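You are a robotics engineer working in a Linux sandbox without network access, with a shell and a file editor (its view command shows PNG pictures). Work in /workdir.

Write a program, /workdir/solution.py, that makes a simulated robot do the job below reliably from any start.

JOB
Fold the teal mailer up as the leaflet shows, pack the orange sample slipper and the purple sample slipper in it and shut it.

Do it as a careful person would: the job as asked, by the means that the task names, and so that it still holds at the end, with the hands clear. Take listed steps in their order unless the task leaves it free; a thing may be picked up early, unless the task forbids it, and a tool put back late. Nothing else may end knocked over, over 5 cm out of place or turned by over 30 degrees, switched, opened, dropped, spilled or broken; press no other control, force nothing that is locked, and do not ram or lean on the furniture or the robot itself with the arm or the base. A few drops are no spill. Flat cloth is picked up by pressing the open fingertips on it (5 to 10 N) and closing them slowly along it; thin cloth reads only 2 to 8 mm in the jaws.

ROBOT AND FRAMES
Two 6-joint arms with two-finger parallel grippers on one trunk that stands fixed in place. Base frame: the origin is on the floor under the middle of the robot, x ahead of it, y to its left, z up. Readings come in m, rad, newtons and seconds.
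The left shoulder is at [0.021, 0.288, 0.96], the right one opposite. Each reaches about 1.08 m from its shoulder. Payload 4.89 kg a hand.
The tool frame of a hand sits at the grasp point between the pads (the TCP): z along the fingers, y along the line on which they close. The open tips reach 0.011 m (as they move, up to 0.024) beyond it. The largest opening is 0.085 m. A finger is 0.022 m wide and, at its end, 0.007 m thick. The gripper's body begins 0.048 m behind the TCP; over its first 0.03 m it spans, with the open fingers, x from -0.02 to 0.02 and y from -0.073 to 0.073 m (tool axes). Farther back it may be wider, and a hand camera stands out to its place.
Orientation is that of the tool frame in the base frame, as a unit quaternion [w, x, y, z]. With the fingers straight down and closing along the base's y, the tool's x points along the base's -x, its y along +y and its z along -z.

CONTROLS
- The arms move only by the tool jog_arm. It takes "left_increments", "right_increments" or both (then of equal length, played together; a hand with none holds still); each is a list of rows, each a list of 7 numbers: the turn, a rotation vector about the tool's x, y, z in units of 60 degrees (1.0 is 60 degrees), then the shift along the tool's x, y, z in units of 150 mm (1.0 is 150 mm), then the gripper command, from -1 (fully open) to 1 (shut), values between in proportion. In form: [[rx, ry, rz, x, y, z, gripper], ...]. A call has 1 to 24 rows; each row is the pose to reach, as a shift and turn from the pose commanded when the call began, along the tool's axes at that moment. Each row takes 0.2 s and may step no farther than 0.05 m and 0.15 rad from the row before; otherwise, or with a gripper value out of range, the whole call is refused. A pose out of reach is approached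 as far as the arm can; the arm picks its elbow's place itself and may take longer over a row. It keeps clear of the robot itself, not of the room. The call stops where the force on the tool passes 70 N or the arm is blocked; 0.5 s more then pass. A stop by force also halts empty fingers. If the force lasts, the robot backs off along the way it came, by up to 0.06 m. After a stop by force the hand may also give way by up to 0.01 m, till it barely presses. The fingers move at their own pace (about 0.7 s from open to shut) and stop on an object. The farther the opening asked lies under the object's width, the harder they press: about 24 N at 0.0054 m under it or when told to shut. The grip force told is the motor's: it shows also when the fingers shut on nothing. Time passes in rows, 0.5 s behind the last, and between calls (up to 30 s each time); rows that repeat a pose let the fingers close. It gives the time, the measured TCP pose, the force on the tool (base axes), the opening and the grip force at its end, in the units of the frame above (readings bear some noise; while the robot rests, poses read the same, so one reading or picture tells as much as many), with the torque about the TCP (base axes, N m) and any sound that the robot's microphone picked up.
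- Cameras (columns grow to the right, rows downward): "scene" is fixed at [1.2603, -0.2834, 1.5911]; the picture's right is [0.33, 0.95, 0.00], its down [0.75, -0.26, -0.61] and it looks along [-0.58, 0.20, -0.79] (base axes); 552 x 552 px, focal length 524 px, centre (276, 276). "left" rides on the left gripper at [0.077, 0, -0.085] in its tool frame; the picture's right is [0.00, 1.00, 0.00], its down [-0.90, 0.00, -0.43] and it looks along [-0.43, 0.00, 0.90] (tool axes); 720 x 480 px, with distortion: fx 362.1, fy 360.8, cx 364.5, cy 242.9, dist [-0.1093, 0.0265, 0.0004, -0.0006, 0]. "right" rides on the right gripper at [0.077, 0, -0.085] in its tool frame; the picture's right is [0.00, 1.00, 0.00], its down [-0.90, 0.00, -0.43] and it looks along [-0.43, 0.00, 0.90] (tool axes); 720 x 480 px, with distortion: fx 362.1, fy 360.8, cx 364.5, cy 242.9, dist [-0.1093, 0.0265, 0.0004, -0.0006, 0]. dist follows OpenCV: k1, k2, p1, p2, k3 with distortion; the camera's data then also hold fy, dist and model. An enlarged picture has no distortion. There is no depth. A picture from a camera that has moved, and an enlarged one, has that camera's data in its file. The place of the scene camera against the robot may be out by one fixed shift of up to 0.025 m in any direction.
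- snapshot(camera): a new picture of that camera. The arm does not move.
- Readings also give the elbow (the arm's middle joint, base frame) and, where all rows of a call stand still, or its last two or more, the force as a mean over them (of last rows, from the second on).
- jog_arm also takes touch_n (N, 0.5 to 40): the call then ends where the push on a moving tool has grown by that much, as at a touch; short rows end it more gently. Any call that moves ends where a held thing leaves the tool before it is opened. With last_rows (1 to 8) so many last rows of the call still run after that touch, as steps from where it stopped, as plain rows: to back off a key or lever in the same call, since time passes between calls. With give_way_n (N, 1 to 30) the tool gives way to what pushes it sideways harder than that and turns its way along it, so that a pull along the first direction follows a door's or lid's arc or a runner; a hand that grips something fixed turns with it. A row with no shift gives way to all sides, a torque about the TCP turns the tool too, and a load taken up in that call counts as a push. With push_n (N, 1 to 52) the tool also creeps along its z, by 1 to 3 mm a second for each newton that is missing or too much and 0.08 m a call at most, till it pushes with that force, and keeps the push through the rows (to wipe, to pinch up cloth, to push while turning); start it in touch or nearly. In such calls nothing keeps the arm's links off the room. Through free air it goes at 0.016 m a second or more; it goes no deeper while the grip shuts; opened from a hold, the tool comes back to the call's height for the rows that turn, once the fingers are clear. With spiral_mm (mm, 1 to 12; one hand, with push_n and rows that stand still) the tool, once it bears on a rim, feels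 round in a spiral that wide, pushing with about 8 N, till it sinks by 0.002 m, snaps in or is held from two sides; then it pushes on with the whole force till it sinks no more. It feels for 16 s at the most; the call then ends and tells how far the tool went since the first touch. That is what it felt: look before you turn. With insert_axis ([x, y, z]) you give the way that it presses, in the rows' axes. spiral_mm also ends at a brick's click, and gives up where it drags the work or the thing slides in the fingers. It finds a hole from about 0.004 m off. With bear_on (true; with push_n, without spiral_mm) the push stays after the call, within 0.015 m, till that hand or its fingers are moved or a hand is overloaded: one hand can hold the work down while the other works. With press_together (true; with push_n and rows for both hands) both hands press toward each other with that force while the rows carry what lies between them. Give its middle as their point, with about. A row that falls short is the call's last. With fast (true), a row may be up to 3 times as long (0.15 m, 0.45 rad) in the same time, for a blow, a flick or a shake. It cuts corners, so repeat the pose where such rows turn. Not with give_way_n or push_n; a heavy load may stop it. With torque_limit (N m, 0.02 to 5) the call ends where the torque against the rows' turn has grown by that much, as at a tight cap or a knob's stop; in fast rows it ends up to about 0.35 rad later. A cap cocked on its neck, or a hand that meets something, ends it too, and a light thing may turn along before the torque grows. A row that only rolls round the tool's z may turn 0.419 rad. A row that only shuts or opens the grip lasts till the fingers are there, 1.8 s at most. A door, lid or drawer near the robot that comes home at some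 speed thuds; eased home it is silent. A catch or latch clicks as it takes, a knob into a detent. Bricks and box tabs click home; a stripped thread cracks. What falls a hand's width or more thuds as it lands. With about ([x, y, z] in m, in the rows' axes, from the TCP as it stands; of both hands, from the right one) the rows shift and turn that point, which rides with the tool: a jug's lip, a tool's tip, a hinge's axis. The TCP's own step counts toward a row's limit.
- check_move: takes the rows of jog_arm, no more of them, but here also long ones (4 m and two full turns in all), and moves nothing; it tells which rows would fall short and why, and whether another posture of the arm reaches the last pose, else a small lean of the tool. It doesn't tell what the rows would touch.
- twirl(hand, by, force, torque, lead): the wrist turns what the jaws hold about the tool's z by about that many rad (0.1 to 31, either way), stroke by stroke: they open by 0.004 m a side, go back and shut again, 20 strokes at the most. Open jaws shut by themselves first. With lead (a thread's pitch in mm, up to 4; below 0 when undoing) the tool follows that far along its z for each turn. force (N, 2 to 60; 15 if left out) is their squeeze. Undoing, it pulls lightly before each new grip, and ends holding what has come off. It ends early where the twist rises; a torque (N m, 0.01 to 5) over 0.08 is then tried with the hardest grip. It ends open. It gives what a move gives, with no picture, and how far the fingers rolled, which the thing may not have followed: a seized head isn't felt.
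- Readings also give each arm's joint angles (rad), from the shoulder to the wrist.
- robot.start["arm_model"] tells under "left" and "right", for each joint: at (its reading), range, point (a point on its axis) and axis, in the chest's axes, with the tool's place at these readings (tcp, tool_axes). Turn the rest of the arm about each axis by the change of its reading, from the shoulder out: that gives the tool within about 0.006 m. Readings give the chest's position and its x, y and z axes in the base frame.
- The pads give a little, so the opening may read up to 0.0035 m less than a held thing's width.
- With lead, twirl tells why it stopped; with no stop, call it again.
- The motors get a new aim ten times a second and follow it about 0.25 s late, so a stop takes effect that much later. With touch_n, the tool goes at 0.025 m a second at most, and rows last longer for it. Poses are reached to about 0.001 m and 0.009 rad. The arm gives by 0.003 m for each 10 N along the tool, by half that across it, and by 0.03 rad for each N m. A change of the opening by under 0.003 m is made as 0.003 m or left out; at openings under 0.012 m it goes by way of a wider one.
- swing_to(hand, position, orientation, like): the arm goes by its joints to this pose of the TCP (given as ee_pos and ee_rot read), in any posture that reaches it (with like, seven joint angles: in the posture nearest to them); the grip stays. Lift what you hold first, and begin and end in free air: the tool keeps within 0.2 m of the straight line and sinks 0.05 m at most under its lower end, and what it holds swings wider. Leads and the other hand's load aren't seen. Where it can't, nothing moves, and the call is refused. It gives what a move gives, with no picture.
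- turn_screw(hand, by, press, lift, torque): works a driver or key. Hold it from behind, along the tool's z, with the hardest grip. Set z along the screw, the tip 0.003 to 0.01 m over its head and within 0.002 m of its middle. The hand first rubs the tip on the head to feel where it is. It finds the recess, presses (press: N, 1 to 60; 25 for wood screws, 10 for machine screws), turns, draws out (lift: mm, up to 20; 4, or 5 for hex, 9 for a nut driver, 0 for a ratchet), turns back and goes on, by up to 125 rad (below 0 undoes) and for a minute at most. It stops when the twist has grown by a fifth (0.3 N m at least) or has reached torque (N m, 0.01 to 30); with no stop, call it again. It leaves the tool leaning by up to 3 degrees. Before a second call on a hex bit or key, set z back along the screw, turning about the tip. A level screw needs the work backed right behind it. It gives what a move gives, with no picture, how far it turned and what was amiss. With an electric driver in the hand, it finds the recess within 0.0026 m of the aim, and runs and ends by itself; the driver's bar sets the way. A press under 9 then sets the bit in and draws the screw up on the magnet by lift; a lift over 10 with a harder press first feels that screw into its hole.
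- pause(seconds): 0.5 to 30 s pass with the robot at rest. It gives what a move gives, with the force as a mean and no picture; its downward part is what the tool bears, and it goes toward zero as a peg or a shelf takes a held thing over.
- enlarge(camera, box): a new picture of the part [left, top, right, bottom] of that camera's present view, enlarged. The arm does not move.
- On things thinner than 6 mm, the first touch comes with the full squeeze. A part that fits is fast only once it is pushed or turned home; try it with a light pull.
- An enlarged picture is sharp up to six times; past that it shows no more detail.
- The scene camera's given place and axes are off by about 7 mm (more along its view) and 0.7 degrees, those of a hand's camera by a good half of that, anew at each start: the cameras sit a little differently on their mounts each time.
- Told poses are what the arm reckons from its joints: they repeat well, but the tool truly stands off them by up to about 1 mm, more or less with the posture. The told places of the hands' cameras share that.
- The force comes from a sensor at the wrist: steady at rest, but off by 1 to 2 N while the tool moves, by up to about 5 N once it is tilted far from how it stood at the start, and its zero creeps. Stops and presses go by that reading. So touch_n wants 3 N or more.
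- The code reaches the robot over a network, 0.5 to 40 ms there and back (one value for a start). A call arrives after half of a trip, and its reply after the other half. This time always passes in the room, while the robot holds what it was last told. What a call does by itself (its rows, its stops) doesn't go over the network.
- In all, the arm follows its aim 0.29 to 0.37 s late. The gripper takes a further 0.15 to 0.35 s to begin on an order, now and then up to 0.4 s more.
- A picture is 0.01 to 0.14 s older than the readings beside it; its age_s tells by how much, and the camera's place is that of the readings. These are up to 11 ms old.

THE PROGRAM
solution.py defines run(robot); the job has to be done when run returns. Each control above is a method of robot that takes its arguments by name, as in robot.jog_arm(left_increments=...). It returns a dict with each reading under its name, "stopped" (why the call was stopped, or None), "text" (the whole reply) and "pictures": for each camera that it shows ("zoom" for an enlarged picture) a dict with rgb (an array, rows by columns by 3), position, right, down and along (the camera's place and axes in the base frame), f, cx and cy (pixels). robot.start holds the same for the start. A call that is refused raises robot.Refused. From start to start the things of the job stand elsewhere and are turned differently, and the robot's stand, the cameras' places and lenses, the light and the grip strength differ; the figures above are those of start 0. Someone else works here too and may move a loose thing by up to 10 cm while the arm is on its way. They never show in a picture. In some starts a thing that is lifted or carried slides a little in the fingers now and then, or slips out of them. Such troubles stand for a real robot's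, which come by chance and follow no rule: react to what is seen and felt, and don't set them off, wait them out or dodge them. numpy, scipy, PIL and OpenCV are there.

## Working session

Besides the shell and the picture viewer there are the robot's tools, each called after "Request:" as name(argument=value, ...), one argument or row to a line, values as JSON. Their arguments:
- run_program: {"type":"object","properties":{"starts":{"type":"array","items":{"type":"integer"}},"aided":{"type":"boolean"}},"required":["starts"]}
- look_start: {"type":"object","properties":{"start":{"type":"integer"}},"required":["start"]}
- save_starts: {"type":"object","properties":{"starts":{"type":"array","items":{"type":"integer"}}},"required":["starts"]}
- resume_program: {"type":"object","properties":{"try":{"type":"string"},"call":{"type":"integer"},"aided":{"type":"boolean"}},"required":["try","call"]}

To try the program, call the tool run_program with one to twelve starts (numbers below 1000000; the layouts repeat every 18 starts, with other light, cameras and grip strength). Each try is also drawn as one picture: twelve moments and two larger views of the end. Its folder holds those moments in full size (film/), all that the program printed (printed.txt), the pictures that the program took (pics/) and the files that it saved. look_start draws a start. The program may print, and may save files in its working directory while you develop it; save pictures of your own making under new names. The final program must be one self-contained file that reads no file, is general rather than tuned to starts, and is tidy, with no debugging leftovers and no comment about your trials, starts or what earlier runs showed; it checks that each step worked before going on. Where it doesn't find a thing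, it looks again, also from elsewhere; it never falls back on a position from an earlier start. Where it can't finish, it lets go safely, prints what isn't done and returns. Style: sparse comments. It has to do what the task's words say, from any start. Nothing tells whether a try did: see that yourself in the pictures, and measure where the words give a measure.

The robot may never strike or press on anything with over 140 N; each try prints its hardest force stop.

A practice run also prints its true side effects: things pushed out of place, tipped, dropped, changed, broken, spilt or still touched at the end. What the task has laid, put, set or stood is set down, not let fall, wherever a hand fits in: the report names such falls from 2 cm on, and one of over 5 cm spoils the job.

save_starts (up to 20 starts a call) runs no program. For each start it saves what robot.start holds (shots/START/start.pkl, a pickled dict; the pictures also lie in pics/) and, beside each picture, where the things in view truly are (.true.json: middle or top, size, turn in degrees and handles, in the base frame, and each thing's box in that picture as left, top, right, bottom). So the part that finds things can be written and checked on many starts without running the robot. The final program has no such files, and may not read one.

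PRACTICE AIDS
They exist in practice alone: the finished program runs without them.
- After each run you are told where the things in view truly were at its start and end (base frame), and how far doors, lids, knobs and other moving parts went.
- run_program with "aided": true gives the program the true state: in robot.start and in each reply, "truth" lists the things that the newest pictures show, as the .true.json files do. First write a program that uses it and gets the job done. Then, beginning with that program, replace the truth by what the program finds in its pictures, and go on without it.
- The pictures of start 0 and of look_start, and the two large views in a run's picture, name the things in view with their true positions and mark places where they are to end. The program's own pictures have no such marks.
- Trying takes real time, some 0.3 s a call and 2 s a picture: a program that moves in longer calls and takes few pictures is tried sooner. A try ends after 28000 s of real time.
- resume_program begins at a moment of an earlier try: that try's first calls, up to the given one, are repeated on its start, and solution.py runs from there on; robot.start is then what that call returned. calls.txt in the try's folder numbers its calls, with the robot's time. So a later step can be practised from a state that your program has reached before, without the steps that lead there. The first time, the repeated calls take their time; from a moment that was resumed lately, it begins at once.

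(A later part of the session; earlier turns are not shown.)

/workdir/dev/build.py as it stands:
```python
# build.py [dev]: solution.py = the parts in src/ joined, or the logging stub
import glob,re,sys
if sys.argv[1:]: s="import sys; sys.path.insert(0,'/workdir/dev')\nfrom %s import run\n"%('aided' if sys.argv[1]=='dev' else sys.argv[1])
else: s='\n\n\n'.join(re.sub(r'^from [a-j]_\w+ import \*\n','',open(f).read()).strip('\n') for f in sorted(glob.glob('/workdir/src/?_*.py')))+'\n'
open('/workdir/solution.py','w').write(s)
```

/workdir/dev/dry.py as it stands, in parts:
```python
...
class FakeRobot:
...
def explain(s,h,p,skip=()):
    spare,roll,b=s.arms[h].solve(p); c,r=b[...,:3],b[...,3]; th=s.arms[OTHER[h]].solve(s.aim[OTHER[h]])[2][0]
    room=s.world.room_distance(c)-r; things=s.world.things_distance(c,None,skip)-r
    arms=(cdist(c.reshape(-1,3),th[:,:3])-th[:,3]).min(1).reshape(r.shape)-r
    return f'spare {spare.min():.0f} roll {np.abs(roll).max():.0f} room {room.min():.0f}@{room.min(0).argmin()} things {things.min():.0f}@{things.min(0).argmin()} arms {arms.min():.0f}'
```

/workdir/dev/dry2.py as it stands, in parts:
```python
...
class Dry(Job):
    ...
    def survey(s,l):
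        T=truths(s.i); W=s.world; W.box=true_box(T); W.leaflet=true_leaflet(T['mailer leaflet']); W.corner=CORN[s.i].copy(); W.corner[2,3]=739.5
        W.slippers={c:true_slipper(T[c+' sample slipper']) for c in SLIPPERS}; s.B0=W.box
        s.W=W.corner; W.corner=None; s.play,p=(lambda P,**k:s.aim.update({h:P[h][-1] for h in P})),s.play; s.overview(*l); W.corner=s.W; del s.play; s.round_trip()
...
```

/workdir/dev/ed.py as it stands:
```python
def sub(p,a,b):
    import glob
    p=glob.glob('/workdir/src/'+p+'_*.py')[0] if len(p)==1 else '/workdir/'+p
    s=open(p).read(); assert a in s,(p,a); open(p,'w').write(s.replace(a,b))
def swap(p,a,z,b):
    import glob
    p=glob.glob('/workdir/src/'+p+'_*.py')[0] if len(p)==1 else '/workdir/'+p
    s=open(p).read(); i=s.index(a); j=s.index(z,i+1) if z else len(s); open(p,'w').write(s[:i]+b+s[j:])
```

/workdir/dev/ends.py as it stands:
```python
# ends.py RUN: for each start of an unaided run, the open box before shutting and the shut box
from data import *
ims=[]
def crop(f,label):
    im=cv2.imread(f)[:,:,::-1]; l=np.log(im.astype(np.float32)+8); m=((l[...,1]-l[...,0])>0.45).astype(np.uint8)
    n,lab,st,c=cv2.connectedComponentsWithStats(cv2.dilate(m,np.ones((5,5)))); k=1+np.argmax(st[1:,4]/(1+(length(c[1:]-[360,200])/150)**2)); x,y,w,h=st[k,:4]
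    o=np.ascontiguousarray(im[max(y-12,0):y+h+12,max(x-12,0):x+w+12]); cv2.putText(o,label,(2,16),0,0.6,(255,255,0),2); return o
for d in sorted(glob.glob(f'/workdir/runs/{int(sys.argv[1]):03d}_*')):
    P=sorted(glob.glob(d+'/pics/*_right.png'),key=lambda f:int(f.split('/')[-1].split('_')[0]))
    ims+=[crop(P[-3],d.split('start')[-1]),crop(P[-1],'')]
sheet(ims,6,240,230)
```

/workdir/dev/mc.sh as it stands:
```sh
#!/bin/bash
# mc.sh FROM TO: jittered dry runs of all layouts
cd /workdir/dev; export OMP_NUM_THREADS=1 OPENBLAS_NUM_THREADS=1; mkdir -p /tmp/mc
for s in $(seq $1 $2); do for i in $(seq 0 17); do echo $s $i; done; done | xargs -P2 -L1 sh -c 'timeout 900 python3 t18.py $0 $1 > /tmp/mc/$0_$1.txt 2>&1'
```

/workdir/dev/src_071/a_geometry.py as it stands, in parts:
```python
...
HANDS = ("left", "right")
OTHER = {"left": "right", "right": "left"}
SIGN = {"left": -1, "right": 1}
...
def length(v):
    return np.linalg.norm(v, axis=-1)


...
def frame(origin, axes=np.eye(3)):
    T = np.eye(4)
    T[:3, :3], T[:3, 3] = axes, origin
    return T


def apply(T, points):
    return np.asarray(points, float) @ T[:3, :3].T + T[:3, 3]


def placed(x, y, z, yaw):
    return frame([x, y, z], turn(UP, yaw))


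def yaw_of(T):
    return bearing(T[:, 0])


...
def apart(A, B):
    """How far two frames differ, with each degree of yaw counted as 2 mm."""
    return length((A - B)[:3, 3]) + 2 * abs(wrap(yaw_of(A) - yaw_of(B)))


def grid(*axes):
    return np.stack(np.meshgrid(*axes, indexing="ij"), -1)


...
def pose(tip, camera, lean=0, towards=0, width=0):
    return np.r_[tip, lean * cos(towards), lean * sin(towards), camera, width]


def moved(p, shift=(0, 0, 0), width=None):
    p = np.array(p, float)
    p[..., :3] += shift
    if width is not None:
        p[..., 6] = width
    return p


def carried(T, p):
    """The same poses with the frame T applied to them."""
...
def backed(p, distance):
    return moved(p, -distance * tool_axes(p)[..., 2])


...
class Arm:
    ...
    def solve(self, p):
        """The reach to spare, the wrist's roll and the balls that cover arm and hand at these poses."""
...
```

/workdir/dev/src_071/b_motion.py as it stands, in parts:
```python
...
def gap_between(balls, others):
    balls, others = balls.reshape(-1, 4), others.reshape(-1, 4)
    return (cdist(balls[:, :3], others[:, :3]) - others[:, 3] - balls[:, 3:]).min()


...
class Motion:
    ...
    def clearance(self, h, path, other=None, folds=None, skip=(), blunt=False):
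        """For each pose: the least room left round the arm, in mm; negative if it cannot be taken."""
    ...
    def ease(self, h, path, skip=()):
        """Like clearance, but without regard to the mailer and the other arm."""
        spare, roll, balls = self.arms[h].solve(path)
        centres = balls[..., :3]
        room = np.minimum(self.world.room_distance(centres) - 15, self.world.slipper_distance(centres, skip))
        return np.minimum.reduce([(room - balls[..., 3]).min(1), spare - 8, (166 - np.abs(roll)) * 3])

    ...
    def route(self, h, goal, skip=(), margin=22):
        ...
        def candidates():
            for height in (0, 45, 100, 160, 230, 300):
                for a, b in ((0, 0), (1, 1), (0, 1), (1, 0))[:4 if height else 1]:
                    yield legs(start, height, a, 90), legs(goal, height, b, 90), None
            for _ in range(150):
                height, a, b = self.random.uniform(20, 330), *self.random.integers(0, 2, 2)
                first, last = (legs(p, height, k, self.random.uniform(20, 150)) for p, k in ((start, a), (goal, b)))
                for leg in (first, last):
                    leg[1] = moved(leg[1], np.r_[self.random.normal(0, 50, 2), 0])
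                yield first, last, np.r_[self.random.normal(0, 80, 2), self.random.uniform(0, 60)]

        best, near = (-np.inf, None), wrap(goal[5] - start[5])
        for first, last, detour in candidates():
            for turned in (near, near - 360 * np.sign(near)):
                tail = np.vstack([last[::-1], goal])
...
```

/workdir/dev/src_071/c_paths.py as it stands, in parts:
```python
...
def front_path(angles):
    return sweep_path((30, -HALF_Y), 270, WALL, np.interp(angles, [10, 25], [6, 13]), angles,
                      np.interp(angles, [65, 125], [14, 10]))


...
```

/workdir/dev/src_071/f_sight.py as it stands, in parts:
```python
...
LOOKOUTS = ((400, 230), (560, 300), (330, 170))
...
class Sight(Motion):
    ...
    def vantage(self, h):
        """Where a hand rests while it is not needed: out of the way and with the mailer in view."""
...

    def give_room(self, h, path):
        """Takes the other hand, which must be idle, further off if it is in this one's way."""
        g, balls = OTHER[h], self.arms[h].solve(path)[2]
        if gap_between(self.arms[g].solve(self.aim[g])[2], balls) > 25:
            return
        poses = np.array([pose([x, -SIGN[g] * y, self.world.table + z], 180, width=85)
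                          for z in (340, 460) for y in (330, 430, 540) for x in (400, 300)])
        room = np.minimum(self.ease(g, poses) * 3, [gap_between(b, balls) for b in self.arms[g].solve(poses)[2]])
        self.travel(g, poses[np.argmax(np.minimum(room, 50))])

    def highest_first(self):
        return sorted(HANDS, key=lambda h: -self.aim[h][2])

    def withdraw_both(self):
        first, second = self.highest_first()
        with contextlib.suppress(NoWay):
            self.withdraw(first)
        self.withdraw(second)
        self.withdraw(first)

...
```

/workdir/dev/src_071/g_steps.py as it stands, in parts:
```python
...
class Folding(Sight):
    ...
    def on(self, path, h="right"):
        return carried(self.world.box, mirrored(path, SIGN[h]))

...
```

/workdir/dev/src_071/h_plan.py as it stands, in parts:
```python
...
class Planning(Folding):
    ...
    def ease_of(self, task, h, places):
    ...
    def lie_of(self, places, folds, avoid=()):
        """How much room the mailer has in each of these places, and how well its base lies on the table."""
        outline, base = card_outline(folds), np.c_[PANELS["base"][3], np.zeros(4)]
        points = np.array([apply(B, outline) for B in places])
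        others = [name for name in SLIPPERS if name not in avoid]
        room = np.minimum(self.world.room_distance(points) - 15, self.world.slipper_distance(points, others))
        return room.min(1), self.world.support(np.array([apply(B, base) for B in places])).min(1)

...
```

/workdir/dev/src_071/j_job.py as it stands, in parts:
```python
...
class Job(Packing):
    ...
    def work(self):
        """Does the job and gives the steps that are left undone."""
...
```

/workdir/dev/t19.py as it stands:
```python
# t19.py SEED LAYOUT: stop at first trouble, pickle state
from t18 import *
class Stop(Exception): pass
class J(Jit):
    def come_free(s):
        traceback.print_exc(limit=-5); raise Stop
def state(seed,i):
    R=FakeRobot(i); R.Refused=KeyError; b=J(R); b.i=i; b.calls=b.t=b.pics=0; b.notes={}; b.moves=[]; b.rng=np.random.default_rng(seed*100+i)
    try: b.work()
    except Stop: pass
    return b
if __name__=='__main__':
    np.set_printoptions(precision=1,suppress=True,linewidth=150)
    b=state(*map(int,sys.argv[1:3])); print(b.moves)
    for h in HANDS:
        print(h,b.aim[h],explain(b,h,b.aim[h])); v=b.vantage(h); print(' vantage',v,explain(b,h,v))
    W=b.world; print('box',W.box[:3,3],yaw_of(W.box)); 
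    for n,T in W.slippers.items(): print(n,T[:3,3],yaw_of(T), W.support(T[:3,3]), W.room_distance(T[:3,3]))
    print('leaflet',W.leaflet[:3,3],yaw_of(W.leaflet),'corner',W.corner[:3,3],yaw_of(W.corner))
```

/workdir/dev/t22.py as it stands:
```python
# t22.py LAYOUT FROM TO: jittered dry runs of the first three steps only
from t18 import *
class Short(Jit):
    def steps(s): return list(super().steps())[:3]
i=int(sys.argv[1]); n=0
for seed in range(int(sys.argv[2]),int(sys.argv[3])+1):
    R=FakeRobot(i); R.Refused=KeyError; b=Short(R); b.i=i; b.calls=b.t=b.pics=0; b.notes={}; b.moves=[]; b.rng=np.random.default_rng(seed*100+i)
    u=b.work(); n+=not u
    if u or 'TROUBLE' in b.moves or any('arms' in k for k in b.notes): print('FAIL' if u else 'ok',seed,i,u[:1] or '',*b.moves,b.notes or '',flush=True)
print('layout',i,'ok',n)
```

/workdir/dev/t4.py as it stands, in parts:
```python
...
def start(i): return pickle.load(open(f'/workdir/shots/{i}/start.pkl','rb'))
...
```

```bash
cd /workdir/dev; cat > t23.py <<'E'
# t23.py N layouts: one hand low at a random spot, the other at its vantage (if the gap allows): does withdraw_both work?
from dry2 import *
for i in map(int,sys.argv[2:]):
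    R=FakeRobot(i); R.Refused=KeyError; b=Dry(R); b.i=i; b.calls=b.t=b.pics=0; b.notes={}; b.moves=[]; b.survey(LOOKOUTS[0]); W=b.world
    r=np.random.default_rng(i); V={h:b.vantage(h) for h in HANDS}; n=bad=0; off=0
    while n<int(sys.argv[1]):
        h=HANDS[r.integers(2)]; xy=apply(W.corner,[r.uniform(40,500),r.uniform(40,700),0])
        p=pose([xy[0],xy[1],W.table+70],r.uniform(0,360),r.uniform(0,25),r.uniform(0,360),52)
        if i==1 and n<12: h='right'; p=backed(carried(placed(707,63,W.table+6,42)@placed(*r.normal(0,15,2),0,0),np.r_[31,0,18,8,r.uniform(0,20),90,52]),45)
        b.aim={h:p,OTHER[h]:moved(V[OTHER[h]],r.normal(0,5,3))}
        if b.clearance(h,p)[0]<12: continue
        n+=1
        try: b.withdraw_both(); off+=any(length((b.aim[k]-V[k])[:3])>25 for k in HANDS)
        except Trouble as e: bad+=1; print('  ',e,h,p.round().tolist())
    print(i,'bad',bad,'of',n,'off vantage',off,b.notes,flush=True)
E
export OMP_NUM_THREADS=1 OPENBLAS_NUM_THREADS=1; timeout 500 python3 t23.py 60 1 8 | cut -c1-160 | tail -22
```

```text
   no free way for the right hand right [717.0, 95.0, 807.0, -1.0, 14.0, 132.0, 52.0]
   no free way for the right hand right [709.0, 121.0, 807.0, -2.0, 15.0, 132.0, 52.0]
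   no free way for the right hand right [740.0, 103.0, 806.0, -5.0, 18.0, 132.0, 52.0]
   no free way for the right hand right [711.0, 82.0, 808.0, 0.0, 12.0, 132.0, 52.0]
   no free way for the right hand right [719.0, 96.0, 806.0, -4.0, 17.0, 132.0, 52.0]
   no free way for the right hand right [737.0, 97.0, 806.0, -4.0, 17.0, 132.0, 52.0]
   no free way for the right hand right [714.0, 125.0, 806.0, -4.0, 17.0, 132.0, 52.0]
   no free way for the right hand right [743.0, 91.0, 806.0, -6.0, 18.0, 132.0, 52.0]
   no free way for the right hand right [755.0, 106.0, 807.0, -2.0, 14.0, 132.0, 52.0]
   no free way for the right hand right [716.0, 107.0, 806.0, -6.0, 18.0, 132.0, 52.0]
   no free way for the right hand right [700.0, 86.0, 806.0, -5.0, 17.0, 132.0, 52.0]
   no free way for the right hand right [734.0, 83.0, 806.0, -5.0, 17.0, 132.0, 52.0]
   no free way for the right hand right [639.0, -8.0, 810.0, -14.0, -8.0, 297.0, 52.0]
1 bad 13 of 60 off vantage 0 {}
   no free way for the right hand right [594.0, 168.0, 810.0, 5.0, 23.0, 112.0, 52.0]
   no free way for the right hand right [674.0, 184.0, 810.0, -12.0, -13.0, 7.0, 52.0]
8 bad 2 of 60 off vantage 0 {}
```

```bash
cd /workdir/dev; cat > a.py <<'E'
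from ed import *
swap('f','    def give_room','    def highest_first','''    def give_room(self, h, path, gap=25):
        """Takes the other hand, which must be idle, further off if it is in this one's way."""
        g, balls = OTHER[h], self.arms[h].solve(path)[2]
        if gap_between(self.arms[g].solve(self.aim[g])[2], balls) > gap:
            return
        poses = np.array([pose([x, -SIGN[g] * y, self.world.table + z], 180, width=85)
                          for z in (340, 460) for y in (330, 430, 540) for x in (400, 300)])
        room = np.minimum(self.ease(g, poses) * 3, [gap_between(b, balls) for b in self.arms[g].solve(poses)[2]])
        super().travel(g, poses[np.argmax(np.minimum(room, 50))])

    def travel(self, h, goal, skip=()):
        """Where there is no way, the other hand is taken off, unless it is at work."""
        try:
            super().travel(h, goal, skip)
        except NoWay:
            if self.aim[OTHER[h]][2] < self.world.table + 280:
                raise
            self.give_room(h, np.linspace(self.aim[h], goal, 6), np.inf)
            super().travel(h, goal, skip)

''')
E
python3 a.py; export OMP_NUM_THREADS=1 OPENBLAS_NUM_THREADS=1; (timeout 560 python3 t23.py 150 1 6 0 2 3 4 5 7 9 > /tmp/a1.txt & timeout 560 python3 t23.py 150 8 10 11 12 13 14 15 16 17 > /tmp/a2.txt; wait); cat /tmp/a1.txt /tmp/a2.txt | cut -c1-160 | tail -50
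```

```text
   no free way for the left hand right [717.0, 95.0, 807.0, -1.0, 14.0, 132.0, 52.0]
   no free way for the left hand right [709.0, 121.0, 807.0, -2.0, 15.0, 132.0, 52.0]
   no free way for the left hand right [740.0, 103.0, 806.0, -5.0, 18.0, 132.0, 52.0]
   no free way for the left hand right [711.0, 82.0, 808.0, 0.0, 12.0, 132.0, 52.0]
   no free way for the left hand right [719.0, 96.0, 806.0, -4.0, 17.0, 132.0, 52.0]
   no free way for the left hand right [737.0, 97.0, 806.0, -4.0, 17.0, 132.0, 52.0]
   no free way for the left hand right [714.0, 125.0, 806.0, -4.0, 17.0, 132.0, 52.0]
   no free way for the left hand right [743.0, 91.0, 806.0, -6.0, 18.0, 132.0, 52.0]
   no free way for the left hand right [755.0, 106.0, 807.0, -2.0, 14.0, 132.0, 52.0]
   no free way for the left hand right [716.0, 107.0, 806.0, -6.0, 18.0, 132.0, 52.0]
   no free way for the left hand right [700.0, 86.0, 806.0, -5.0, 17.0, 132.0, 52.0]
   no free way for the left hand right [734.0, 83.0, 806.0, -5.0, 17.0, 132.0, 52.0]
   no free way for the left hand right [629.0, -250.0, 810.0, -11.0, 6.0, 215.0, 52.0]
   no free way for the left hand right [639.0, -8.0, 810.0, -14.0, -8.0, 297.0, 52.0]
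1 bad 14 of 150 off vantage 0 {}
6 bad 0 of 150 off vantage 0 {}
0 bad 0 of 150 off vantage 0 {}
2 bad 0 of 150 off vantage 0 {}
3 bad 0 of 150 off vantage 0 {}
4 bad 0 of 150 off vantage 0 {}
5 bad 0 of 150 off vantage 0 {}
7 bad 0 of 150 off vantage 0 {}
9 bad 0 of 150 off vantage 0 {}
   no free way for the left hand right [594.0, 168.0, 810.0, 5.0, 23.0, 112.0, 52.0]
   no free way for the left hand right [674.0, 184.0, 810.0, -12.0, -13.0, 7.0, 52.0]
8 bad 2 of 150 off vantage 0 {}
10 bad 0 of 150 off vantage 0 {}
11 bad 0 of 150 off vantage 0 {}
12 bad 0 of 150 off vantage 0 {}
13 bad 0 of 150 off vantage 0 {}
14 bad 0 of 150 off vantage 0 {}
15 bad 0 of 150 off vantage 0 {}
16 bad 0 of 150 off vantage 0 {}
17 bad 0 of 150 off vantage 0 {}
```

```bash
cd /workdir/dev; cat > a.py <<'E'
from ed import *
sub('b','''                yield first, last, np.r_[self.random.normal(0, 80, 2), self.random.uniform(0, 60)]
''','''                yield first, last, np.r_[self.random.normal(0, 80, 2), self.random.uniform(0, 60)]
            for _ in range(100):
                stoop = np.r_[self.random.normal(0, 130, 2), -abs(goal[2] - start[2]) / 2]
                yield [start, start], [goal, goal], stoop
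''')
sub('f','''        """Takes the other hand, which must be idle, further off if it is in this one's way."""
        g, balls = OTHER[h], self.arms[h].solve(path)[2]
''','''        """Takes the other hand, which must be idle, further off if it is in this one's way or right over it."""
        raised = np.array(path, ndmin=2)
        raised[:, 2] = raised[:, 2].clip(self.world.table + 200)
        g, balls = OTHER[h], self.arms[h].solve(np.vstack([path, raised]))[2]
''')
E
python3 a.py; export OMP_NUM_THREADS=1 OPENBLAS_NUM_THREADS=1; (timeout 560 python3 t23.py 150 1 > /tmp/a1.txt & timeout 560 python3 t23.py 300 8 10 6 > /tmp/a2.txt; wait); cat /tmp/a1.txt /tmp/a2.txt | cut -c1-160 | tail -50; python3 t22.py 1 36 36;  python3 t22.py 1 95 95
```

```text
1 bad 0 of 150 off vantage 0 {}
8 bad 0 of 300 off vantage 0 {}
10 bad 0 of 300 off vantage 0 {}
6 bad 0 of 300 off vantage 0 {}
layout 1 ok 1
folding the front wall: the right hand has no room at its goal
ok 95 1  or(31,8)>678,79^20 [box[-42.  34.]] TROUBLE Cr>472,-207,-110 {'travel<travel r spare': -11, 'overfold<fold_front r spare': -11}
layout 1 ok 1
```

```bash
cd /workdir/dev; cat > t20.py <<'E'
from t19 import *
np.set_printoptions(precision=1,suppress=True,linewidth=150)
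b=state(95,1); W=b.world
print(W.box[:2,3],yaw_of(W.box),b.first_place[:2,3],yaw_of(b.first_place),b.ease_of('front','right',[W.box,b.first_place]),apart(W.box,b.first_place))
W.folds['front']=0
shifts=grid(np.arange(-90, 91, 30), np.arange(-90, 91, 30), [0]).reshape(-1, 3); P=[frame(s)@W.box for s in shifts]
print(b.ease_of('front','right',P).reshape(7,7).round())
room,sup=b.lie_of(P,W.folds,['purple']); print(room.reshape(7,7).round()); print(sup.reshape(7,7).round())
print([explain(b,'right',b.on(front_path([a]))) for a in (12,16,30,45,60,170)])
E
python3 t20.py 2>/dev/null
```

```text
folding the front wall: the right hand has no room at its goal
[ 497.5 -378.6] -61.79093270691529 [ 497.8 -379.5] -62.29005977971379 [-19. -20.] 1.994430475617078
[[ -65.  -79.  -93. -108. -120. -127. -131.]
 [ -45.  -49.  -66.  -81.  -92.  -99. -101.]
 [ -61.  -36.  -37.  -50.  -60.  -66.  -67.]
 [ -78.  -53.  -28.  -19.  -27.  -32.  -33.]
 [ -95.  -70.  -46.  -22.    1.    1.    0.]
 [-113.  -89.  -65.  -41.  -19.    4.   26.]
 [-131. -107.  -84.  -61.  -39.  -17.    5.]]
[[ 36.  36.  36.  36.  36.  36.  36.]
 [ 66.  66.  66.  66.  66.  47.  26.]
 [ 96.  96.  85.  65.  45.  25.   4.]
 [103.  83.  63.  43.  23.   2. -15.]
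 [ 81.  61.  41.  21.   0. -15. -15.]
 [ 59.  39.  19.  -2. -15. -15. -15.]
 [ 37.  17.  -3. -15. -15. -15. -15.]]
[[-70. -50. -30.  -9.  11.  31.  52.]
 [-48. -28.  -8.  13.  33.  54.  73.]
 [-26.  -6.  15.  35.  55.  76.  93.]
 [ -4.  16.  37.  57.  77.  98. 113.]
 [ 18.  38.  59.  79.  99. 120. 134.]
 [ 40.  60.  81. 101. 121. 142. 154.]
 [ 62.  82. 103. 123. 143. 164. 174.]]
['spare -11 roll 73 room 82@63 things 2@10 arms 111', 'spare -9 roll 72 room 82@63 things 5@10 arms 109', 'spare -1 roll 71 room 82@63 things 14@10 arms 104', 'spare 11 roll 69 room 82@63 things 26@10 arms 97', 'spare 24 roll 66 room 82@63 things 36@10 arms 88', 'spare 102 roll 51 room 82@63 things 5@10 arms 26']
```

```bash
cd /workdir/dev; cat >> t20.py <<'E'
print(b.ease_of('front','left',P).reshape(7,7).round())
E
python3 t20.py 2>/dev/null | tail -7; cd ..; grep -h "MOVED teal mailer " runs/0[5-7]*/log.txt | head -0; grep -h -B3 "mailer has been moved" runs/0[5-7]*/log.txt | grep -v "^#" | cut -c1-150 | head -12
```

```text
[[ -83.  -82.  -91. -105. -106.  -93.  -79.]
 [ -80.  -76.  -79.  -90.  -93.  -88.  -77.]
 [ -88.  -66.  -64.  -75.  -78.  -76.  -70.]
 [ -97.  -68.  -52.  -59.  -63.  -63.  -59.]
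 [-106.  -78.  -49.  -43.  -47.  -48.  -45.]
 [-116.  -88.  -60.  -32.  -31.  -32.  -31.]
 [-127. -100.  -72.  -44.  -17.  -17.  -16.]]
```

```bash
cd /workdir; python3 dev/ends.py 074; rm /tmp/mc/*; (dev/mc.sh 1 6; echo done > /tmp/mc.done) > /dev/null 2>&1 &
sleep 5; echo started
```

```text
started
```

View /workdir/pics/t.png

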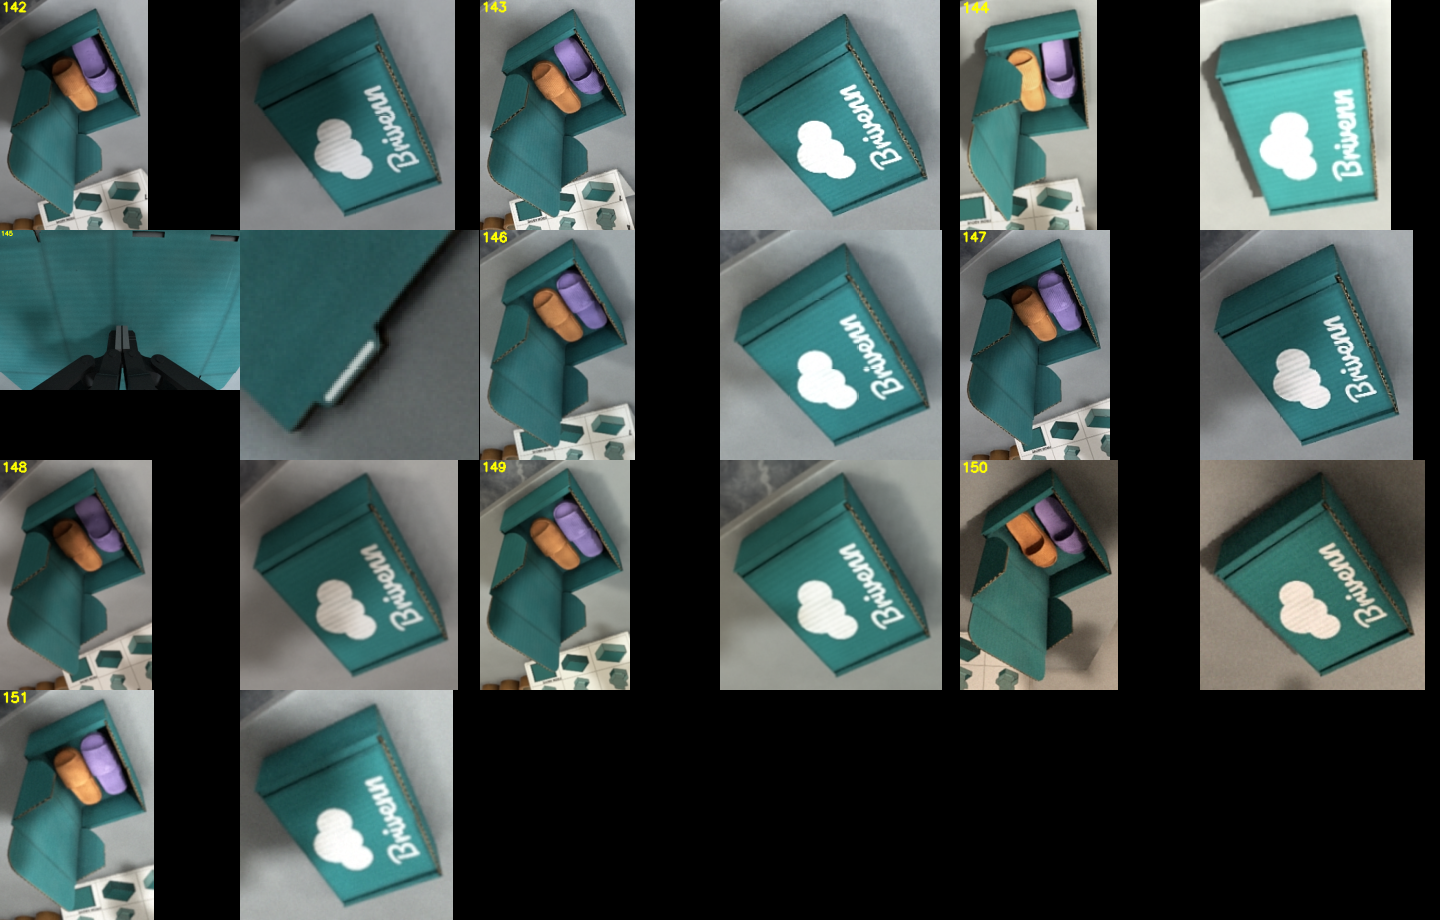

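```bash
sleep 560; ls /tmp/mc | wc -l
```

```text
57
```

```bash
sleep 560; ls /tmp/mc | wc -l
```

```text
108
```

```bash
for k in $(seq 56); do [ -e /tmp/mc.done ] && break; sleep 10; done; ls /tmp/mc.done; ls /tmp/mc | wc -l; grep -l -e FAIL -e TROUBLE -e Error /tmp/mc/* | while read f; do sort -u $f | cut -c1-250; done; grep -L -e ^ok -e FAIL /tmp/mc/*; cat /tmp/mc/* | grep -o "'[^']*': -\?[0-9]*" | sort | awk -F: '{n[$1]++; if($2<m[$1])m[$1]=$2} END{for(k in n)print n[k],k,m[k]}' | sort -rn
```

```text
/tmp/mc.done
108
2 'reach<take l spare'  -1
2 'fold_ears<fold l room'  -4
1 'travel<travel l spare'  -1
1 'travel<travel l slipper' 
1 'roll_side<roll_side l slipper' 
1 'move_slipper<move_slipper r spare'  -3
1 'move_slipper<move_slipper l spare'  -1
1 'carry<carry r slipper'  -3
1 'carry<carry l slipper'  -2
```

```bash
cd /workdir; python3 dev/build.py; awk 'length>120' solution.py; cp solution.py dev/solution_075.py; rm -rf dev/src_075; cp -r src dev/src_075; python3 -c "import solution" && diff dev/solution_071.py solution.py | wc -l; rm -rf __pycache__
```

```text
30
```

Request:
run_program(
  starts=[145,152,153,154,155,156,157,158,159,163,170,181],
)

```text
start 145: the program ran to its end; ended at 911 s after 507 calls; force stops 0; side effects: none; picture: runs/075_start145/film.png
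truly, at the start (base frame, m): teal mailer middle [0.662, -0.501, 0.741], turned -53.0 degrees; orange sample slipper middle [0.421, -0.221, 0.761], turned 97.0 degrees; teal mailer inside top [0.666, -0.498, 0.743], turned -53.0 degrees; purple sample slipper middle [0.932, -0.678, 0.761], turned 154.0 degrees; teal mailer left front ear middle [0.506, -0.459, 0.741], turned to -0.0 degrees (shut 90.0, open 0.0); teal mailer front wall middle [0.583, -0.561, 0.741], turned to 0.0 degrees (shut 90.0, open 0.0); teal mailer left outer wall middle [0.582, -0.394, 0.741], turned to 0.0 degrees (shut 90.0, open 0.0); mailer leaflet middle [0.909, -0.122, 0.873], turned -47.0 degrees; teal mailer left wall top middle [0.56, -0.366, 0.741], turned to 0.0 degrees (shut 90.0, open 0.0); teal mailer right front ear middle [0.661, -0.662, 0.741], turned to -0.0 degrees (shut 90.0, open 0.0); teal mailer left inner wall middle [0.539, -0.338, 0.741], turned to 0.0 degrees (shut 90.0, open 0.0); teal mailer left lid wing middle [0.753, -0.289, 0.741], turned to 0.0 degrees (shut 90.0, open 0.0); teal mailer left back ear middle [0.664, -0.339, 0.741], turned to 0.0 degrees (shut 90.0, open 0.0)
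truly, at the end (base frame, m): teal mailer middle [0.529, -0.189, 0.741], turned -111.0 degrees; teal mailer right wall top middle [0.494, -0.28, 0.807], turned to 87.0 degrees (shut 90.0, open 0.0); teal mailer left wall top middle [0.565, -0.098, 0.807], turned to 84.9 degrees (shut 90.0, open 0.0); teal mailer right lid wing middle [0.497, -0.272, 0.78], turned to 91.1 degrees (shut 90.0, open 0.0); teal mailer right outer wall middle [0.493, -0.283, 0.774], turned to 89.6 degrees (shut 90.0, open 0.0); teal mailer right inner wall middle [0.495, -0.277, 0.775], turned to 92.4 degrees (shut 90.0, open 0.0); teal mailer left lid wing middle [0.562, -0.106, 0.78], turned to 91.2 degrees (shut 90.0, open 0.0); teal mailer lid middle [0.53, -0.19, 0.804], turned to 91.1 degrees (shut 90.0, open 0.0); teal mailer left inner wall middle [0.564, -0.102, 0.775], turned to 94.4 degrees (shut 90.0, open 0.0); teal mailer left outer wall middle [0.566, -0.095, 0.774], turned to 89.6 degrees (shut 90.0, open 0.0); teal mailer front wall middle [0.466, -0.165, 0.774], turned to 89.3 degrees (shut 90.0, open 0.0); teal mailer tuck flap middle [0.469, -0.166, 0.773], turned to 88.5 degrees (shut 90.0, open 0.0); teal mailer back wall middle [0.592, -0.214, 0.774], turned to 90.9 degrees (shut 90.0, open 0.0)
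truly, parts that move: teal mailer left front ear turns from 90 (shut) to 0 (open) degrees: -0 at the start, -78.9 to 164.2 on the way, 89.6 at the end; teal mailer front wall turns from 90 (shut) to 0 (open) degrees: 0 at the start, 0 to 162 on the way, 89.3 at the end; teal mailer left outer wall turns from 90 (shut) to 0 (open) degrees: 0 at the start, 0 to 90.4 on the way, 89.6 at the end; teal mailer left wall top turns from 90 (shut) to 0 (open) degrees: 0 at the start, 0 to 99.4 on the way, 84.9 at the end; teal mailer right front ear turns from 90 (shut) to 0 (open) degrees: -0 at the start, -78.9 to 169.8 on the way, 89.6 at the end; teal mailer left inner wall turns from 90 (shut) to 0 (open) degrees: 0 at the start, 0 to 110.7 on the way, 94.4 at the end; teal mailer left lid wing turns from 90 (shut) to 0 (open) degrees: 0 at the start, 0 to 172 on the way, 91.2 at the end; teal mailer left back ear turns from 90 (shut) to 0 (open) degrees: 0 at the start, -76.1 to 170.8 on the way, 89.6 at the end
The mailer is folded, packed and shut.

start 152: the program ran to its end; ended at 677 s after 406 calls; force stops 0; side effects: none; picture: runs/075_start152/film.png
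truly, at the start (base frame, m): teal mailer middle [0.709, -0.325, 0.741], turned -44.0 degrees; orange sample slipper middle [0.427, -0.06, 0.761], turned 153.0 degrees; teal mailer inside top [0.711, -0.322, 0.743], turned -44.0 degrees; purple sample slipper middle [0.908, -0.557, 0.761], turned -43.0 degrees; teal mailer left lid wing middle [0.764, -0.102, 0.741], turned to 0.0 degrees (shut 90.0, open 0.0); teal mailer left back ear middle [0.684, -0.165, 0.741], turned to 0.0 degrees (shut 90.0, open 0.0); teal mailer left front ear middle [0.548, -0.308, 0.741], turned to -0.0 degrees (shut 90.0, open 0.0); teal mailer left inner wall middle [0.561, -0.184, 0.741], turned to 0.0 degrees (shut 90.0, open 0.0); teal mailer left wall top middle [0.586, -0.208, 0.741], turned to 0.0 degrees (shut 90.0, open 0.0); mailer leaflet middle [0.959, 0.076, 0.873], turned -47.0 degrees; teal mailer left outer wall middle [0.612, -0.233, 0.741], turned to 0.0 degrees (shut 90.0, open 0.0); teal mailer front wall middle [0.64, -0.397, 0.741], turned to 0.0 degrees (shut 90.0, open 0.0); teal mailer lid middle [0.846, -0.181, 0.741], turned to 0.0 degrees (shut 90.0, open 0.0); teal mailer tuck flap middle [0.911, -0.113, 0.741], turned to -0.0 degrees (shut 90.0, open 0.0); teal mailer back wall middle [0.778, -0.252, 0.741], turned to -0.0 degrees (shut 90.0, open 0.0); teal mailer right front ear middle [0.733, -0.485, 0.741], turned to -0.0 degrees (shut 90.0, open 0.0)
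truly, at the end (base frame, m): teal mailer middle [0.486, -0.048, 0.741], turned -91.0 degrees; orange sample slipper middle [0.674, 0.207, 0.761], turned -49.0 degrees; teal mailer inside top [0.49, -0.048, 0.743], turned -91.0 degrees; purple sample slipper middle [0.908, -0.557, 0.761], turned -43.0 degrees; teal mailer tuck flap middle [0.56, -0.048, 0.967], turned to 1.1 degrees (shut 90.0, open 0.0); teal mailer left lid wing middle [0.559, 0.065, 0.874], turned to 0.2 degrees (shut 90.0, open 0.0); teal mailer right lid wing middle [0.556, -0.162, 0.874], turned to 1.0 degrees (shut 90.0, open 0.0); teal mailer left inner wall middle [0.487, 0.063, 0.808], turned to 71.6 degrees (shut 90.0, open 0.0); teal mailer lid middle [0.558, -0.048, 0.872], turned to 0.2 degrees (shut 90.0, open 0.0); teal mailer left wall top middle [0.488, 0.094, 0.795], turned to 41.0 degrees (shut 90.0, open 0.0); teal mailer right front ear middle [0.448, -0.145, 0.772], turned to 88.4 degrees (shut 90.0, open 0.0); teal mailer left front ear middle [0.451, 0.051, 0.772], turned to 88.1 degrees (shut 90.0, open 0.0); teal mailer left outer wall middle [0.487, 0.074, 0.767], turned to 50.7 degrees (shut 90.0, open 0.0); teal mailer left back ear middle [0.525, 0.05, 0.774], turned to 88.4 degrees (shut 90.0, open 0.0); teal mailer right back ear middle [0.523, -0.147, 0.774], turned to 86.8 degrees (shut 90.0, open 0.0); teal mailer front wall middle [0.419, -0.047, 0.774], turned to 91.1 degrees (shut 90.0, open 0.0)
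truly, parts that move: teal mailer left lid wing turns from 90 (shut) to 0 (open) degrees: 0 at the start, 0 to 0.2 on the way, 0.2 at the end; teal mailer left back ear turns from 90 (shut) to 0 (open) degrees: 0 at the start, -59.4 to 168.2 on the way, 88.4 at the end; teal mailer left front ear turns from 90 (shut) to 0 (open) degrees: -0 at the start, -78.9 to 167.1 on the way, 88.1 at the end; teal mailer left inner wall turns from 90 (shut) to 0 (open) degrees: 0 at the start, 0 to 119.3 on the way, 71.6 at the end; teal mailer left wall top turns from 90 (shut) to 0 (open) degrees: 0 at the start, 0 to 75.2 on the way, 41 at the end; teal mailer left outer wall turns from 90 (shut) to 0 (open) degrees: 0 at the start, 0 to 90.4 on the way, 50.7 at the end; teal mailer front wall turns from 90 (shut) to 0 (open) degrees: 0 at the start, 0 to 162.1 on the way, 91.1 at the end; teal mailer lid turns from 90 (shut) to 0 (open) degrees: 0 at the start, -8.4 to 11.3 on the way, 0.2 at the end
Not done: folding the left side, folding the right side, packing the slippers, folding the left wing, folding the right wing, shutting the lid

start 153: the program ran to its end; ended at 850 s after 504 calls; force stops 0; side effects: none; picture: runs/075_start153/film.png
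truly, at the start (base frame, m): teal mailer middle [0.831, 0.201, 0.741], turned 61.0 degrees; orange sample slipper middle [0.461, 0.15, 0.761], turned -39.0 degrees; teal mailer inside top [0.828, 0.203, 0.743], turned 61.0 degrees; purple sample slipper middle [1.103, 0.227, 0.761], turned -4.0 degrees; teal mailer tuck flap middle [0.576, 0.345, 0.741], turned to -0.0 degrees (shut 90.0, open 0.0); teal mailer lid middle [0.658, 0.299, 0.741], turned to 0.0 degrees (shut 90.0, open 0.0); teal mailer right lid wing middle [0.713, 0.399, 0.741], turned to 0.0 degrees (shut 90.0, open 0.0); teal mailer left lid wing middle [0.601, 0.2, 0.741], turned to 0.0 degrees (shut 90.0, open 0.0); teal mailer back wall middle [0.744, 0.251, 0.741], turned to -0.0 degrees (shut 90.0, open 0.0); mailer leaflet middle [0.779, 0.593, 0.873], turned 0.0 degrees; teal mailer right back ear middle [0.808, 0.361, 0.741], turned to 0.0 degrees (shut 90.0, open 0.0); teal mailer left back ear middle [0.682, 0.138, 0.741], turned to 0.0 degrees (shut 90.0, open 0.0); teal mailer left inner wall middle [0.731, 0.023, 0.741], turned to 0.0 degrees (shut 90.0, open 0.0); teal mailer left wall top middle [0.748, 0.054, 0.741], turned to 0.0 degrees (shut 90.0, open 0.0); teal mailer left outer wall middle [0.766, 0.085, 0.741], turned to 0.0 degrees (shut 90.0, open 0.0); teal mailer right outer wall middle [0.897, 0.318, 0.741], turned to 0.0 degrees (shut 90.0, open 0.0)
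truly, at the end (base frame, m): teal mailer middle [0.499, 0.066, 0.741], turned -90.0 degrees; teal mailer right wall top middle [0.499, -0.031, 0.807], turned to 84.2 degrees (shut 90.0, open 0.0); teal mailer left wall top middle [0.498, 0.164, 0.807], turned to 88.8 degrees (shut 90.0, open 0.0); teal mailer right lid wing middle [0.499, -0.023, 0.78], turned to 90.7 degrees (shut 90.0, open 0.0); teal mailer left lid wing middle [0.498, 0.155, 0.78], turned to 90.9 degrees (shut 90.0, open 0.0); teal mailer right outer wall middle [0.499, -0.035, 0.774], turned to 89.6 degrees (shut 90.0, open 0.0); teal mailer right inner wall middle [0.499, -0.028, 0.775], turned to 95.1 degrees (shut 90.0, open 0.0); teal mailer left outer wall middle [0.498, 0.167, 0.774], turned to 89.6 degrees (shut 90.0, open 0.0); teal mailer left inner wall middle [0.498, 0.16, 0.775], turned to 90.6 degrees (shut 90.0, open 0.0); teal mailer lid middle [0.499, 0.066, 0.804], turned to 91.1 degrees (shut 90.0, open 0.0); teal mailer right back ear middle [0.536, -0.031, 0.772], turned to 89.6 degrees (shut 90.0, open 0.0); teal mailer front wall middle [0.431, 0.066, 0.774], turned to 89.3 degrees (shut 90.0, open 0.0); teal mailer tuck flap middle [0.434, 0.066, 0.773], turned to 88.6 degrees (shut 90.0, open 0.0); teal mailer back wall middle [0.566, 0.067, 0.774], turned to 91.0 degrees (shut 90.0, open 0.0)
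truly, parts that move: teal mailer tuck flap turns from 90 (shut) to 0 (open) degrees: -0 at the start, -0 to 108.5 on the way, 88.6 at the end; teal mailer lid turns from 90 (shut) to 0 (open) degrees: 0 at the start, -10 to 91.1 on the way, 91.1 at the end; teal mailer right lid wing turns from 90 (shut) to 0 (open) degrees: 0 at the start, 0 to 172 on the way, 90.7 at the end; teal mailer left lid wing turns from 90 (shut) to 0 (open) degrees: 0 at the start, 0 to 172 on the way, 90.9 at the end; teal mailer back wall turns from 90 (shut) to 0 (open) degrees: -0 at the start, -0 to 160.7 on the way, 91 at the end; teal mailer right back ear turns from 90 (shut) to 0 (open) degrees: 0 at the start, -67.3 to 165.9 on the way, 89.6 at the end; teal mailer left back ear turns from 90 (shut) to 0 (open) degrees: 0 at the start, -67.3 to 165 on the way, 89.6 at the end; teal mailer left inner wall turns from 90 (shut) to 0 (open) degrees: 0 at the start, 0 to 108.4 on the way, 90.6 at the end
packing the slippers: a move was stopped (stopped in row 17 (left hand): the held thing left the tool; the commanded pose is now the measured one)
packing the slippers: a move was stopped (stopped in row 13 (left hand): the held thing left the tool; the commanded pose is now the measured one)
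The mailer is folded, packed and shut.

start 154: the program ran to its end; ended at 805 s after 445 calls; force stops 0; side effects: none; picture: runs/075_start154/film.png
truly, at the start (base frame, m): teal mailer middle [0.674, -0.112, 0.741], turned -89.0 degrees; orange sample slipper middle [0.34, 0.062, 0.761], turned 6.0 degrees; teal mailer inside top [0.678, -0.112, 0.743], turned -89.0 degrees; purple sample slipper middle [0.9, -0.351, 0.761], turned -177.0 degrees; teal mailer left inner wall middle [0.67, 0.093, 0.741], turned to 0.0 degrees (shut 90.0, open 0.0); teal mailer right inner wall middle [0.679, -0.316, 0.741], turned to 0.0 degrees (shut 90.0, open 0.0); teal mailer left wall top middle [0.671, 0.058, 0.741], turned to 0.0 degrees (shut 90.0, open 0.0); teal mailer left front ear middle [0.573, 0.014, 0.741], turned to -0.0 degrees (shut 90.0, open 0.0); teal mailer left outer wall middle [0.672, 0.022, 0.741], turned to 0.0 degrees (shut 90.0, open 0.0); teal mailer right wall top middle [0.678, -0.281, 0.741], turned to 0.0 degrees (shut 90.0, open 0.0); teal mailer right outer wall middle [0.677, -0.245, 0.741], turned to 0.0 degrees (shut 90.0, open 0.0); teal mailer right front ear middle [0.578, -0.242, 0.741], turned to -0.0 degrees (shut 90.0, open 0.0); teal mailer left back ear middle [0.77, 0.018, 0.741], turned to 0.0 degrees (shut 90.0, open 0.0); teal mailer right back ear middle [0.776, -0.238, 0.741], turned to 0.0 degrees (shut 90.0, open 0.0); teal mailer front wall middle [0.575, -0.114, 0.741], turned to 0.0 degrees (shut 90.0, open 0.0); mailer leaflet middle [0.949, 0.211, 0.873], turned -33.0 degrees
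truly, at the end (base frame, m): teal mailer middle [0.5, 0.017, 0.741], turned -89.0 degrees; teal mailer left wall top middle [0.498, 0.114, 0.807], turned to 85.5 degrees (shut 90.0, open 0.0); teal mailer right wall top middle [0.502, -0.081, 0.807], turned to 84.6 degrees (shut 90.0, open 0.0); teal mailer right front ear middle [0.464, -0.082, 0.773], turned to 89.6 degrees (shut 90.0, open 0.0); teal mailer left lid wing middle [0.498, 0.106, 0.78], turned to 91.0 degrees (shut 90.0, open 0.0); teal mailer right lid wing middle [0.501, -0.072, 0.78], turned to 90.9 degrees (shut 90.0, open 0.0); teal mailer left outer wall middle [0.498, 0.118, 0.774], turned to 89.6 degrees (shut 90.0, open 0.0); teal mailer right outer wall middle [0.502, -0.084, 0.774], turned to 89.6 degrees (shut 90.0, open 0.0); teal mailer left inner wall middle [0.498, 0.111, 0.775], turned to 93.9 degrees (shut 90.0, open 0.0); teal mailer right inner wall middle [0.502, -0.077, 0.775], turned to 94.7 degrees (shut 90.0, open 0.0); teal mailer lid middle [0.5, 0.017, 0.804], turned to 91.1 degrees (shut 90.0, open 0.0); teal mailer front wall middle [0.432, 0.016, 0.774], turned to 89.3 degrees (shut 90.0, open 0.0); teal mailer tuck flap middle [0.435, 0.016, 0.773], turned to 88.6 degrees (shut 90.0, open 0.0); teal mailer back wall middle [0.567, 0.018, 0.774], turned to 91.0 degrees (shut 90.0, open 0.0)
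truly, parts that move: teal mailer left inner wall turns from 90 (shut) to 0 (open) degrees: 0 at the start, 0 to 111.1 on the way, 93.9 at the end; teal mailer right inner wall turns from 90 (shut) to 0 (open) degrees: 0 at the start, 0 to 111.1 on the way, 94.7 at the end; teal mailer left wall top turns from 90 (shut) to 0 (open) degrees: 0 at the start, 0 to 99.5 on the way, 85.5 at the end; teal mailer left front ear turns from 90 (shut) to 0 (open) degrees: -0 at the start, -78.9 to 168.3 on the way, 89.6 at the end; teal mailer left outer wall turns from 90 (shut) to 0 (open) degrees: 0 at the start, -0.1 to 90.4 on the way, 89.6 at the end; teal mailer right wall top turns from 90 (shut) to 0 (open) degrees: 0 at the start, 0 to 99.5 on the way, 84.6 at the end; teal mailer right outer wall turns from 90 (shut) to 0 (open) degrees: 0 at the start, 0 to 90.4 on the way, 89.6 at the end; teal mailer right front ear turns from 90 (shut) to 0 (open) degrees: -0 at the start, -78.9 to 168.7 on the way, 89.6 at the end
The mailer is folded, packed and shut.

start 155: the program ran to its end; ended at 829 s after 457 calls; force stops 0; side effects: none; picture: runs/075_start155/film.png
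truly, at the start (base frame, m): teal mailer middle [0.716, -0.053, 0.741], turned 5.0 degrees; orange sample slipper middle [0.396, 0.114, 0.761], turned -58.0 degrees; teal mailer inside top [0.716, -0.05, 0.743], turned 5.0 degrees; purple sample slipper middle [0.952, 0.162, 0.761], turned -20.0 degrees; mailer leaflet middle [0.709, 0.435, 0.873], turned 4.0 degrees; teal mailer left front ear middle [0.598, -0.163, 0.741], turned to -0.0 degrees (shut 90.0, open 0.0); teal mailer front wall middle [0.725, -0.153, 0.741], turned to 0.0 degrees (shut 90.0, open 0.0); teal mailer tuck flap middle [0.691, 0.239, 0.741], turned to -0.0 degrees (shut 90.0, open 0.0); teal mailer left outer wall middle [0.583, -0.065, 0.741], turned to 0.0 degrees (shut 90.0, open 0.0); teal mailer left wall top middle [0.548, -0.068, 0.741], turned to 0.0 degrees (shut 90.0, open 0.0); teal mailer left inner wall middle [0.513, -0.071, 0.741], turned to 0.0 degrees (shut 90.0, open 0.0); teal mailer right front ear middle [0.852, -0.141, 0.741], turned to -0.0 degrees (shut 90.0, open 0.0); teal mailer lid middle [0.699, 0.144, 0.741], turned to -0.0 degrees (shut 90.0, open 0.0); teal mailer left lid wing middle [0.585, 0.136, 0.741], turned to 0.0 degrees (shut 90.0, open 0.0); teal mailer right lid wing middle [0.812, 0.156, 0.741], turned to 0.0 degrees (shut 90.0, open 0.0); teal mailer left back ear middle [0.58, 0.034, 0.741], turned to 0.0 degrees (shut 90.0, open 0.0)
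truly, at the end (base frame, m): teal mailer middle [0.65, -0.059, 0.741], turned -89.0 degrees; teal mailer left wall top middle [0.648, 0.038, 0.807], turned to 81.9 degrees (shut 90.0, open 0.0); teal mailer right wall top middle [0.651, -0.157, 0.807], turned to 85.2 degrees (shut 90.0, open 0.0); teal mailer right front ear middle [0.614, -0.158, 0.773], turned to 89.6 degrees (shut 90.0, open 0.0); teal mailer left lid wing middle [0.648, 0.03, 0.78], turned to 90.1 degrees (shut 90.0, open 0.0); teal mailer left inner wall middle [0.648, 0.034, 0.775], turned to 97.4 degrees (shut 90.0, open 0.0); teal mailer left outer wall middle [0.648, 0.041, 0.774], turned to 89.6 degrees (shut 90.0, open 0.0); teal mailer right lid wing middle [0.651, -0.149, 0.78], turned to 89.9 degrees (shut 90.0, open 0.0); teal mailer lid middle [0.65, -0.059, 0.804], turned to 91.0 degrees (shut 90.0, open 0.0); teal mailer right inner wall middle [0.651, -0.153, 0.775], turned to 94.1 degrees (shut 90.0, open 0.0); teal mailer right outer wall middle [0.651, -0.161, 0.774], turned to 89.6 degrees (shut 90.0, open 0.0); teal mailer front wall middle [0.582, -0.061, 0.774], turned to 89.3 degrees (shut 90.0, open 0.0); teal mailer tuck flap middle [0.585, -0.061, 0.773], turned to 88.6 degrees (shut 90.0, open 0.0); teal mailer back wall middle [0.717, -0.058, 0.774], turned to 91.0 degrees (shut 90.0, open 0.0)
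truly, parts that move: teal mailer left front ear turns from 90 (shut) to 0 (open) degrees: -0 at the start, -78.9 to 170 on the way, 89.6 at the end; teal mailer front wall turns from 90 (shut) to 0 (open) degrees: 0 at the start, 0 to 162.2 on the way, 89.3 at the end; teal mailer tuck flap turns from 90 (shut) to 0 (open) degrees: -0 at the start, -0 to 105.6 on the way, 88.6 at the end; teal mailer left outer wall turns from 90 (shut) to 0 (open) degrees: 0 at the start, -0.1 to 90.4 on the way, 89.6 at the end; teal mailer left wall top turns from 90 (shut) to 0 (open) degrees: 0 at the start, 0 to 99.3 on the way, 81.9 at the end; teal mailer left inner wall turns from 90 (shut) to 0 (open) degrees: 0 at the start, 0 to 109.7 on the way, 97.4 at the end; teal mailer right front ear turns from 90 (shut) to 0 (open) degrees: -0 at the start, -78.9 to 168.1 on the way, 89.6 at the end; teal mailer lid turns from 90 (shut) to 0 (open) degrees: -0 at the start, -10.5 to 91 on the way, 91 at the end
The mailer is folded, packed and shut.

start 156: the program ran to its end; ended at 824 s after 470 calls; force stops 0; side effects: none; picture: runs/075_start156/film.png
truly, at the start (base frame, m): teal mailer middle [0.749, 0.092, 0.741], turned 41.0 degrees; orange sample slipper middle [0.415, -0.026, 0.761], turned 172.0 degrees; teal mailer inside top [0.747, 0.096, 0.743], turned 41.0 degrees; purple sample slipper middle [0.982, 0.007, 0.761], turned 149.0 degrees; mailer leaflet middle [0.707, 0.479, 0.873], turned -6.0 degrees; teal mailer tuck flap middle [0.558, 0.315, 0.741], turned to -0.0 degrees (shut 90.0, open 0.0); teal mailer lid middle [0.62, 0.243, 0.741], turned to 0.0 degrees (shut 90.0, open 0.0); teal mailer right lid wing middle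 [0.705, 0.318, 0.741], turned to 0.0 degrees (shut 90.0, open 0.0); teal mailer left lid wing middle [0.533, 0.17, 0.741], turned to 0.0 degrees (shut 90.0, open 0.0); teal mailer back wall middle [0.684, 0.168, 0.741], turned to -0.0 degrees (shut 90.0, open 0.0); teal mailer left front ear middle [0.717, -0.066, 0.741], turned to -0.0 degrees (shut 90.0, open 0.0); teal mailer right back ear middle [0.782, 0.251, 0.741], turned to 0.0 degrees (shut 90.0, open 0.0); teal mailer left inner wall middle [0.594, -0.041, 0.741], turned to 0.0 degrees (shut 90.0, open 0.0); teal mailer left back ear middle [0.588, 0.084, 0.741], turned to 0.0 degrees (shut 90.0, open 0.0); teal mailer left wall top middle [0.621, -0.018, 0.741], turned to 0.0 degrees (shut 90.0, open 0.0); teal mailer left outer wall middle [0.648, 0.006, 0.741], turned to 0.0 degrees (shut 90.0, open 0.0)
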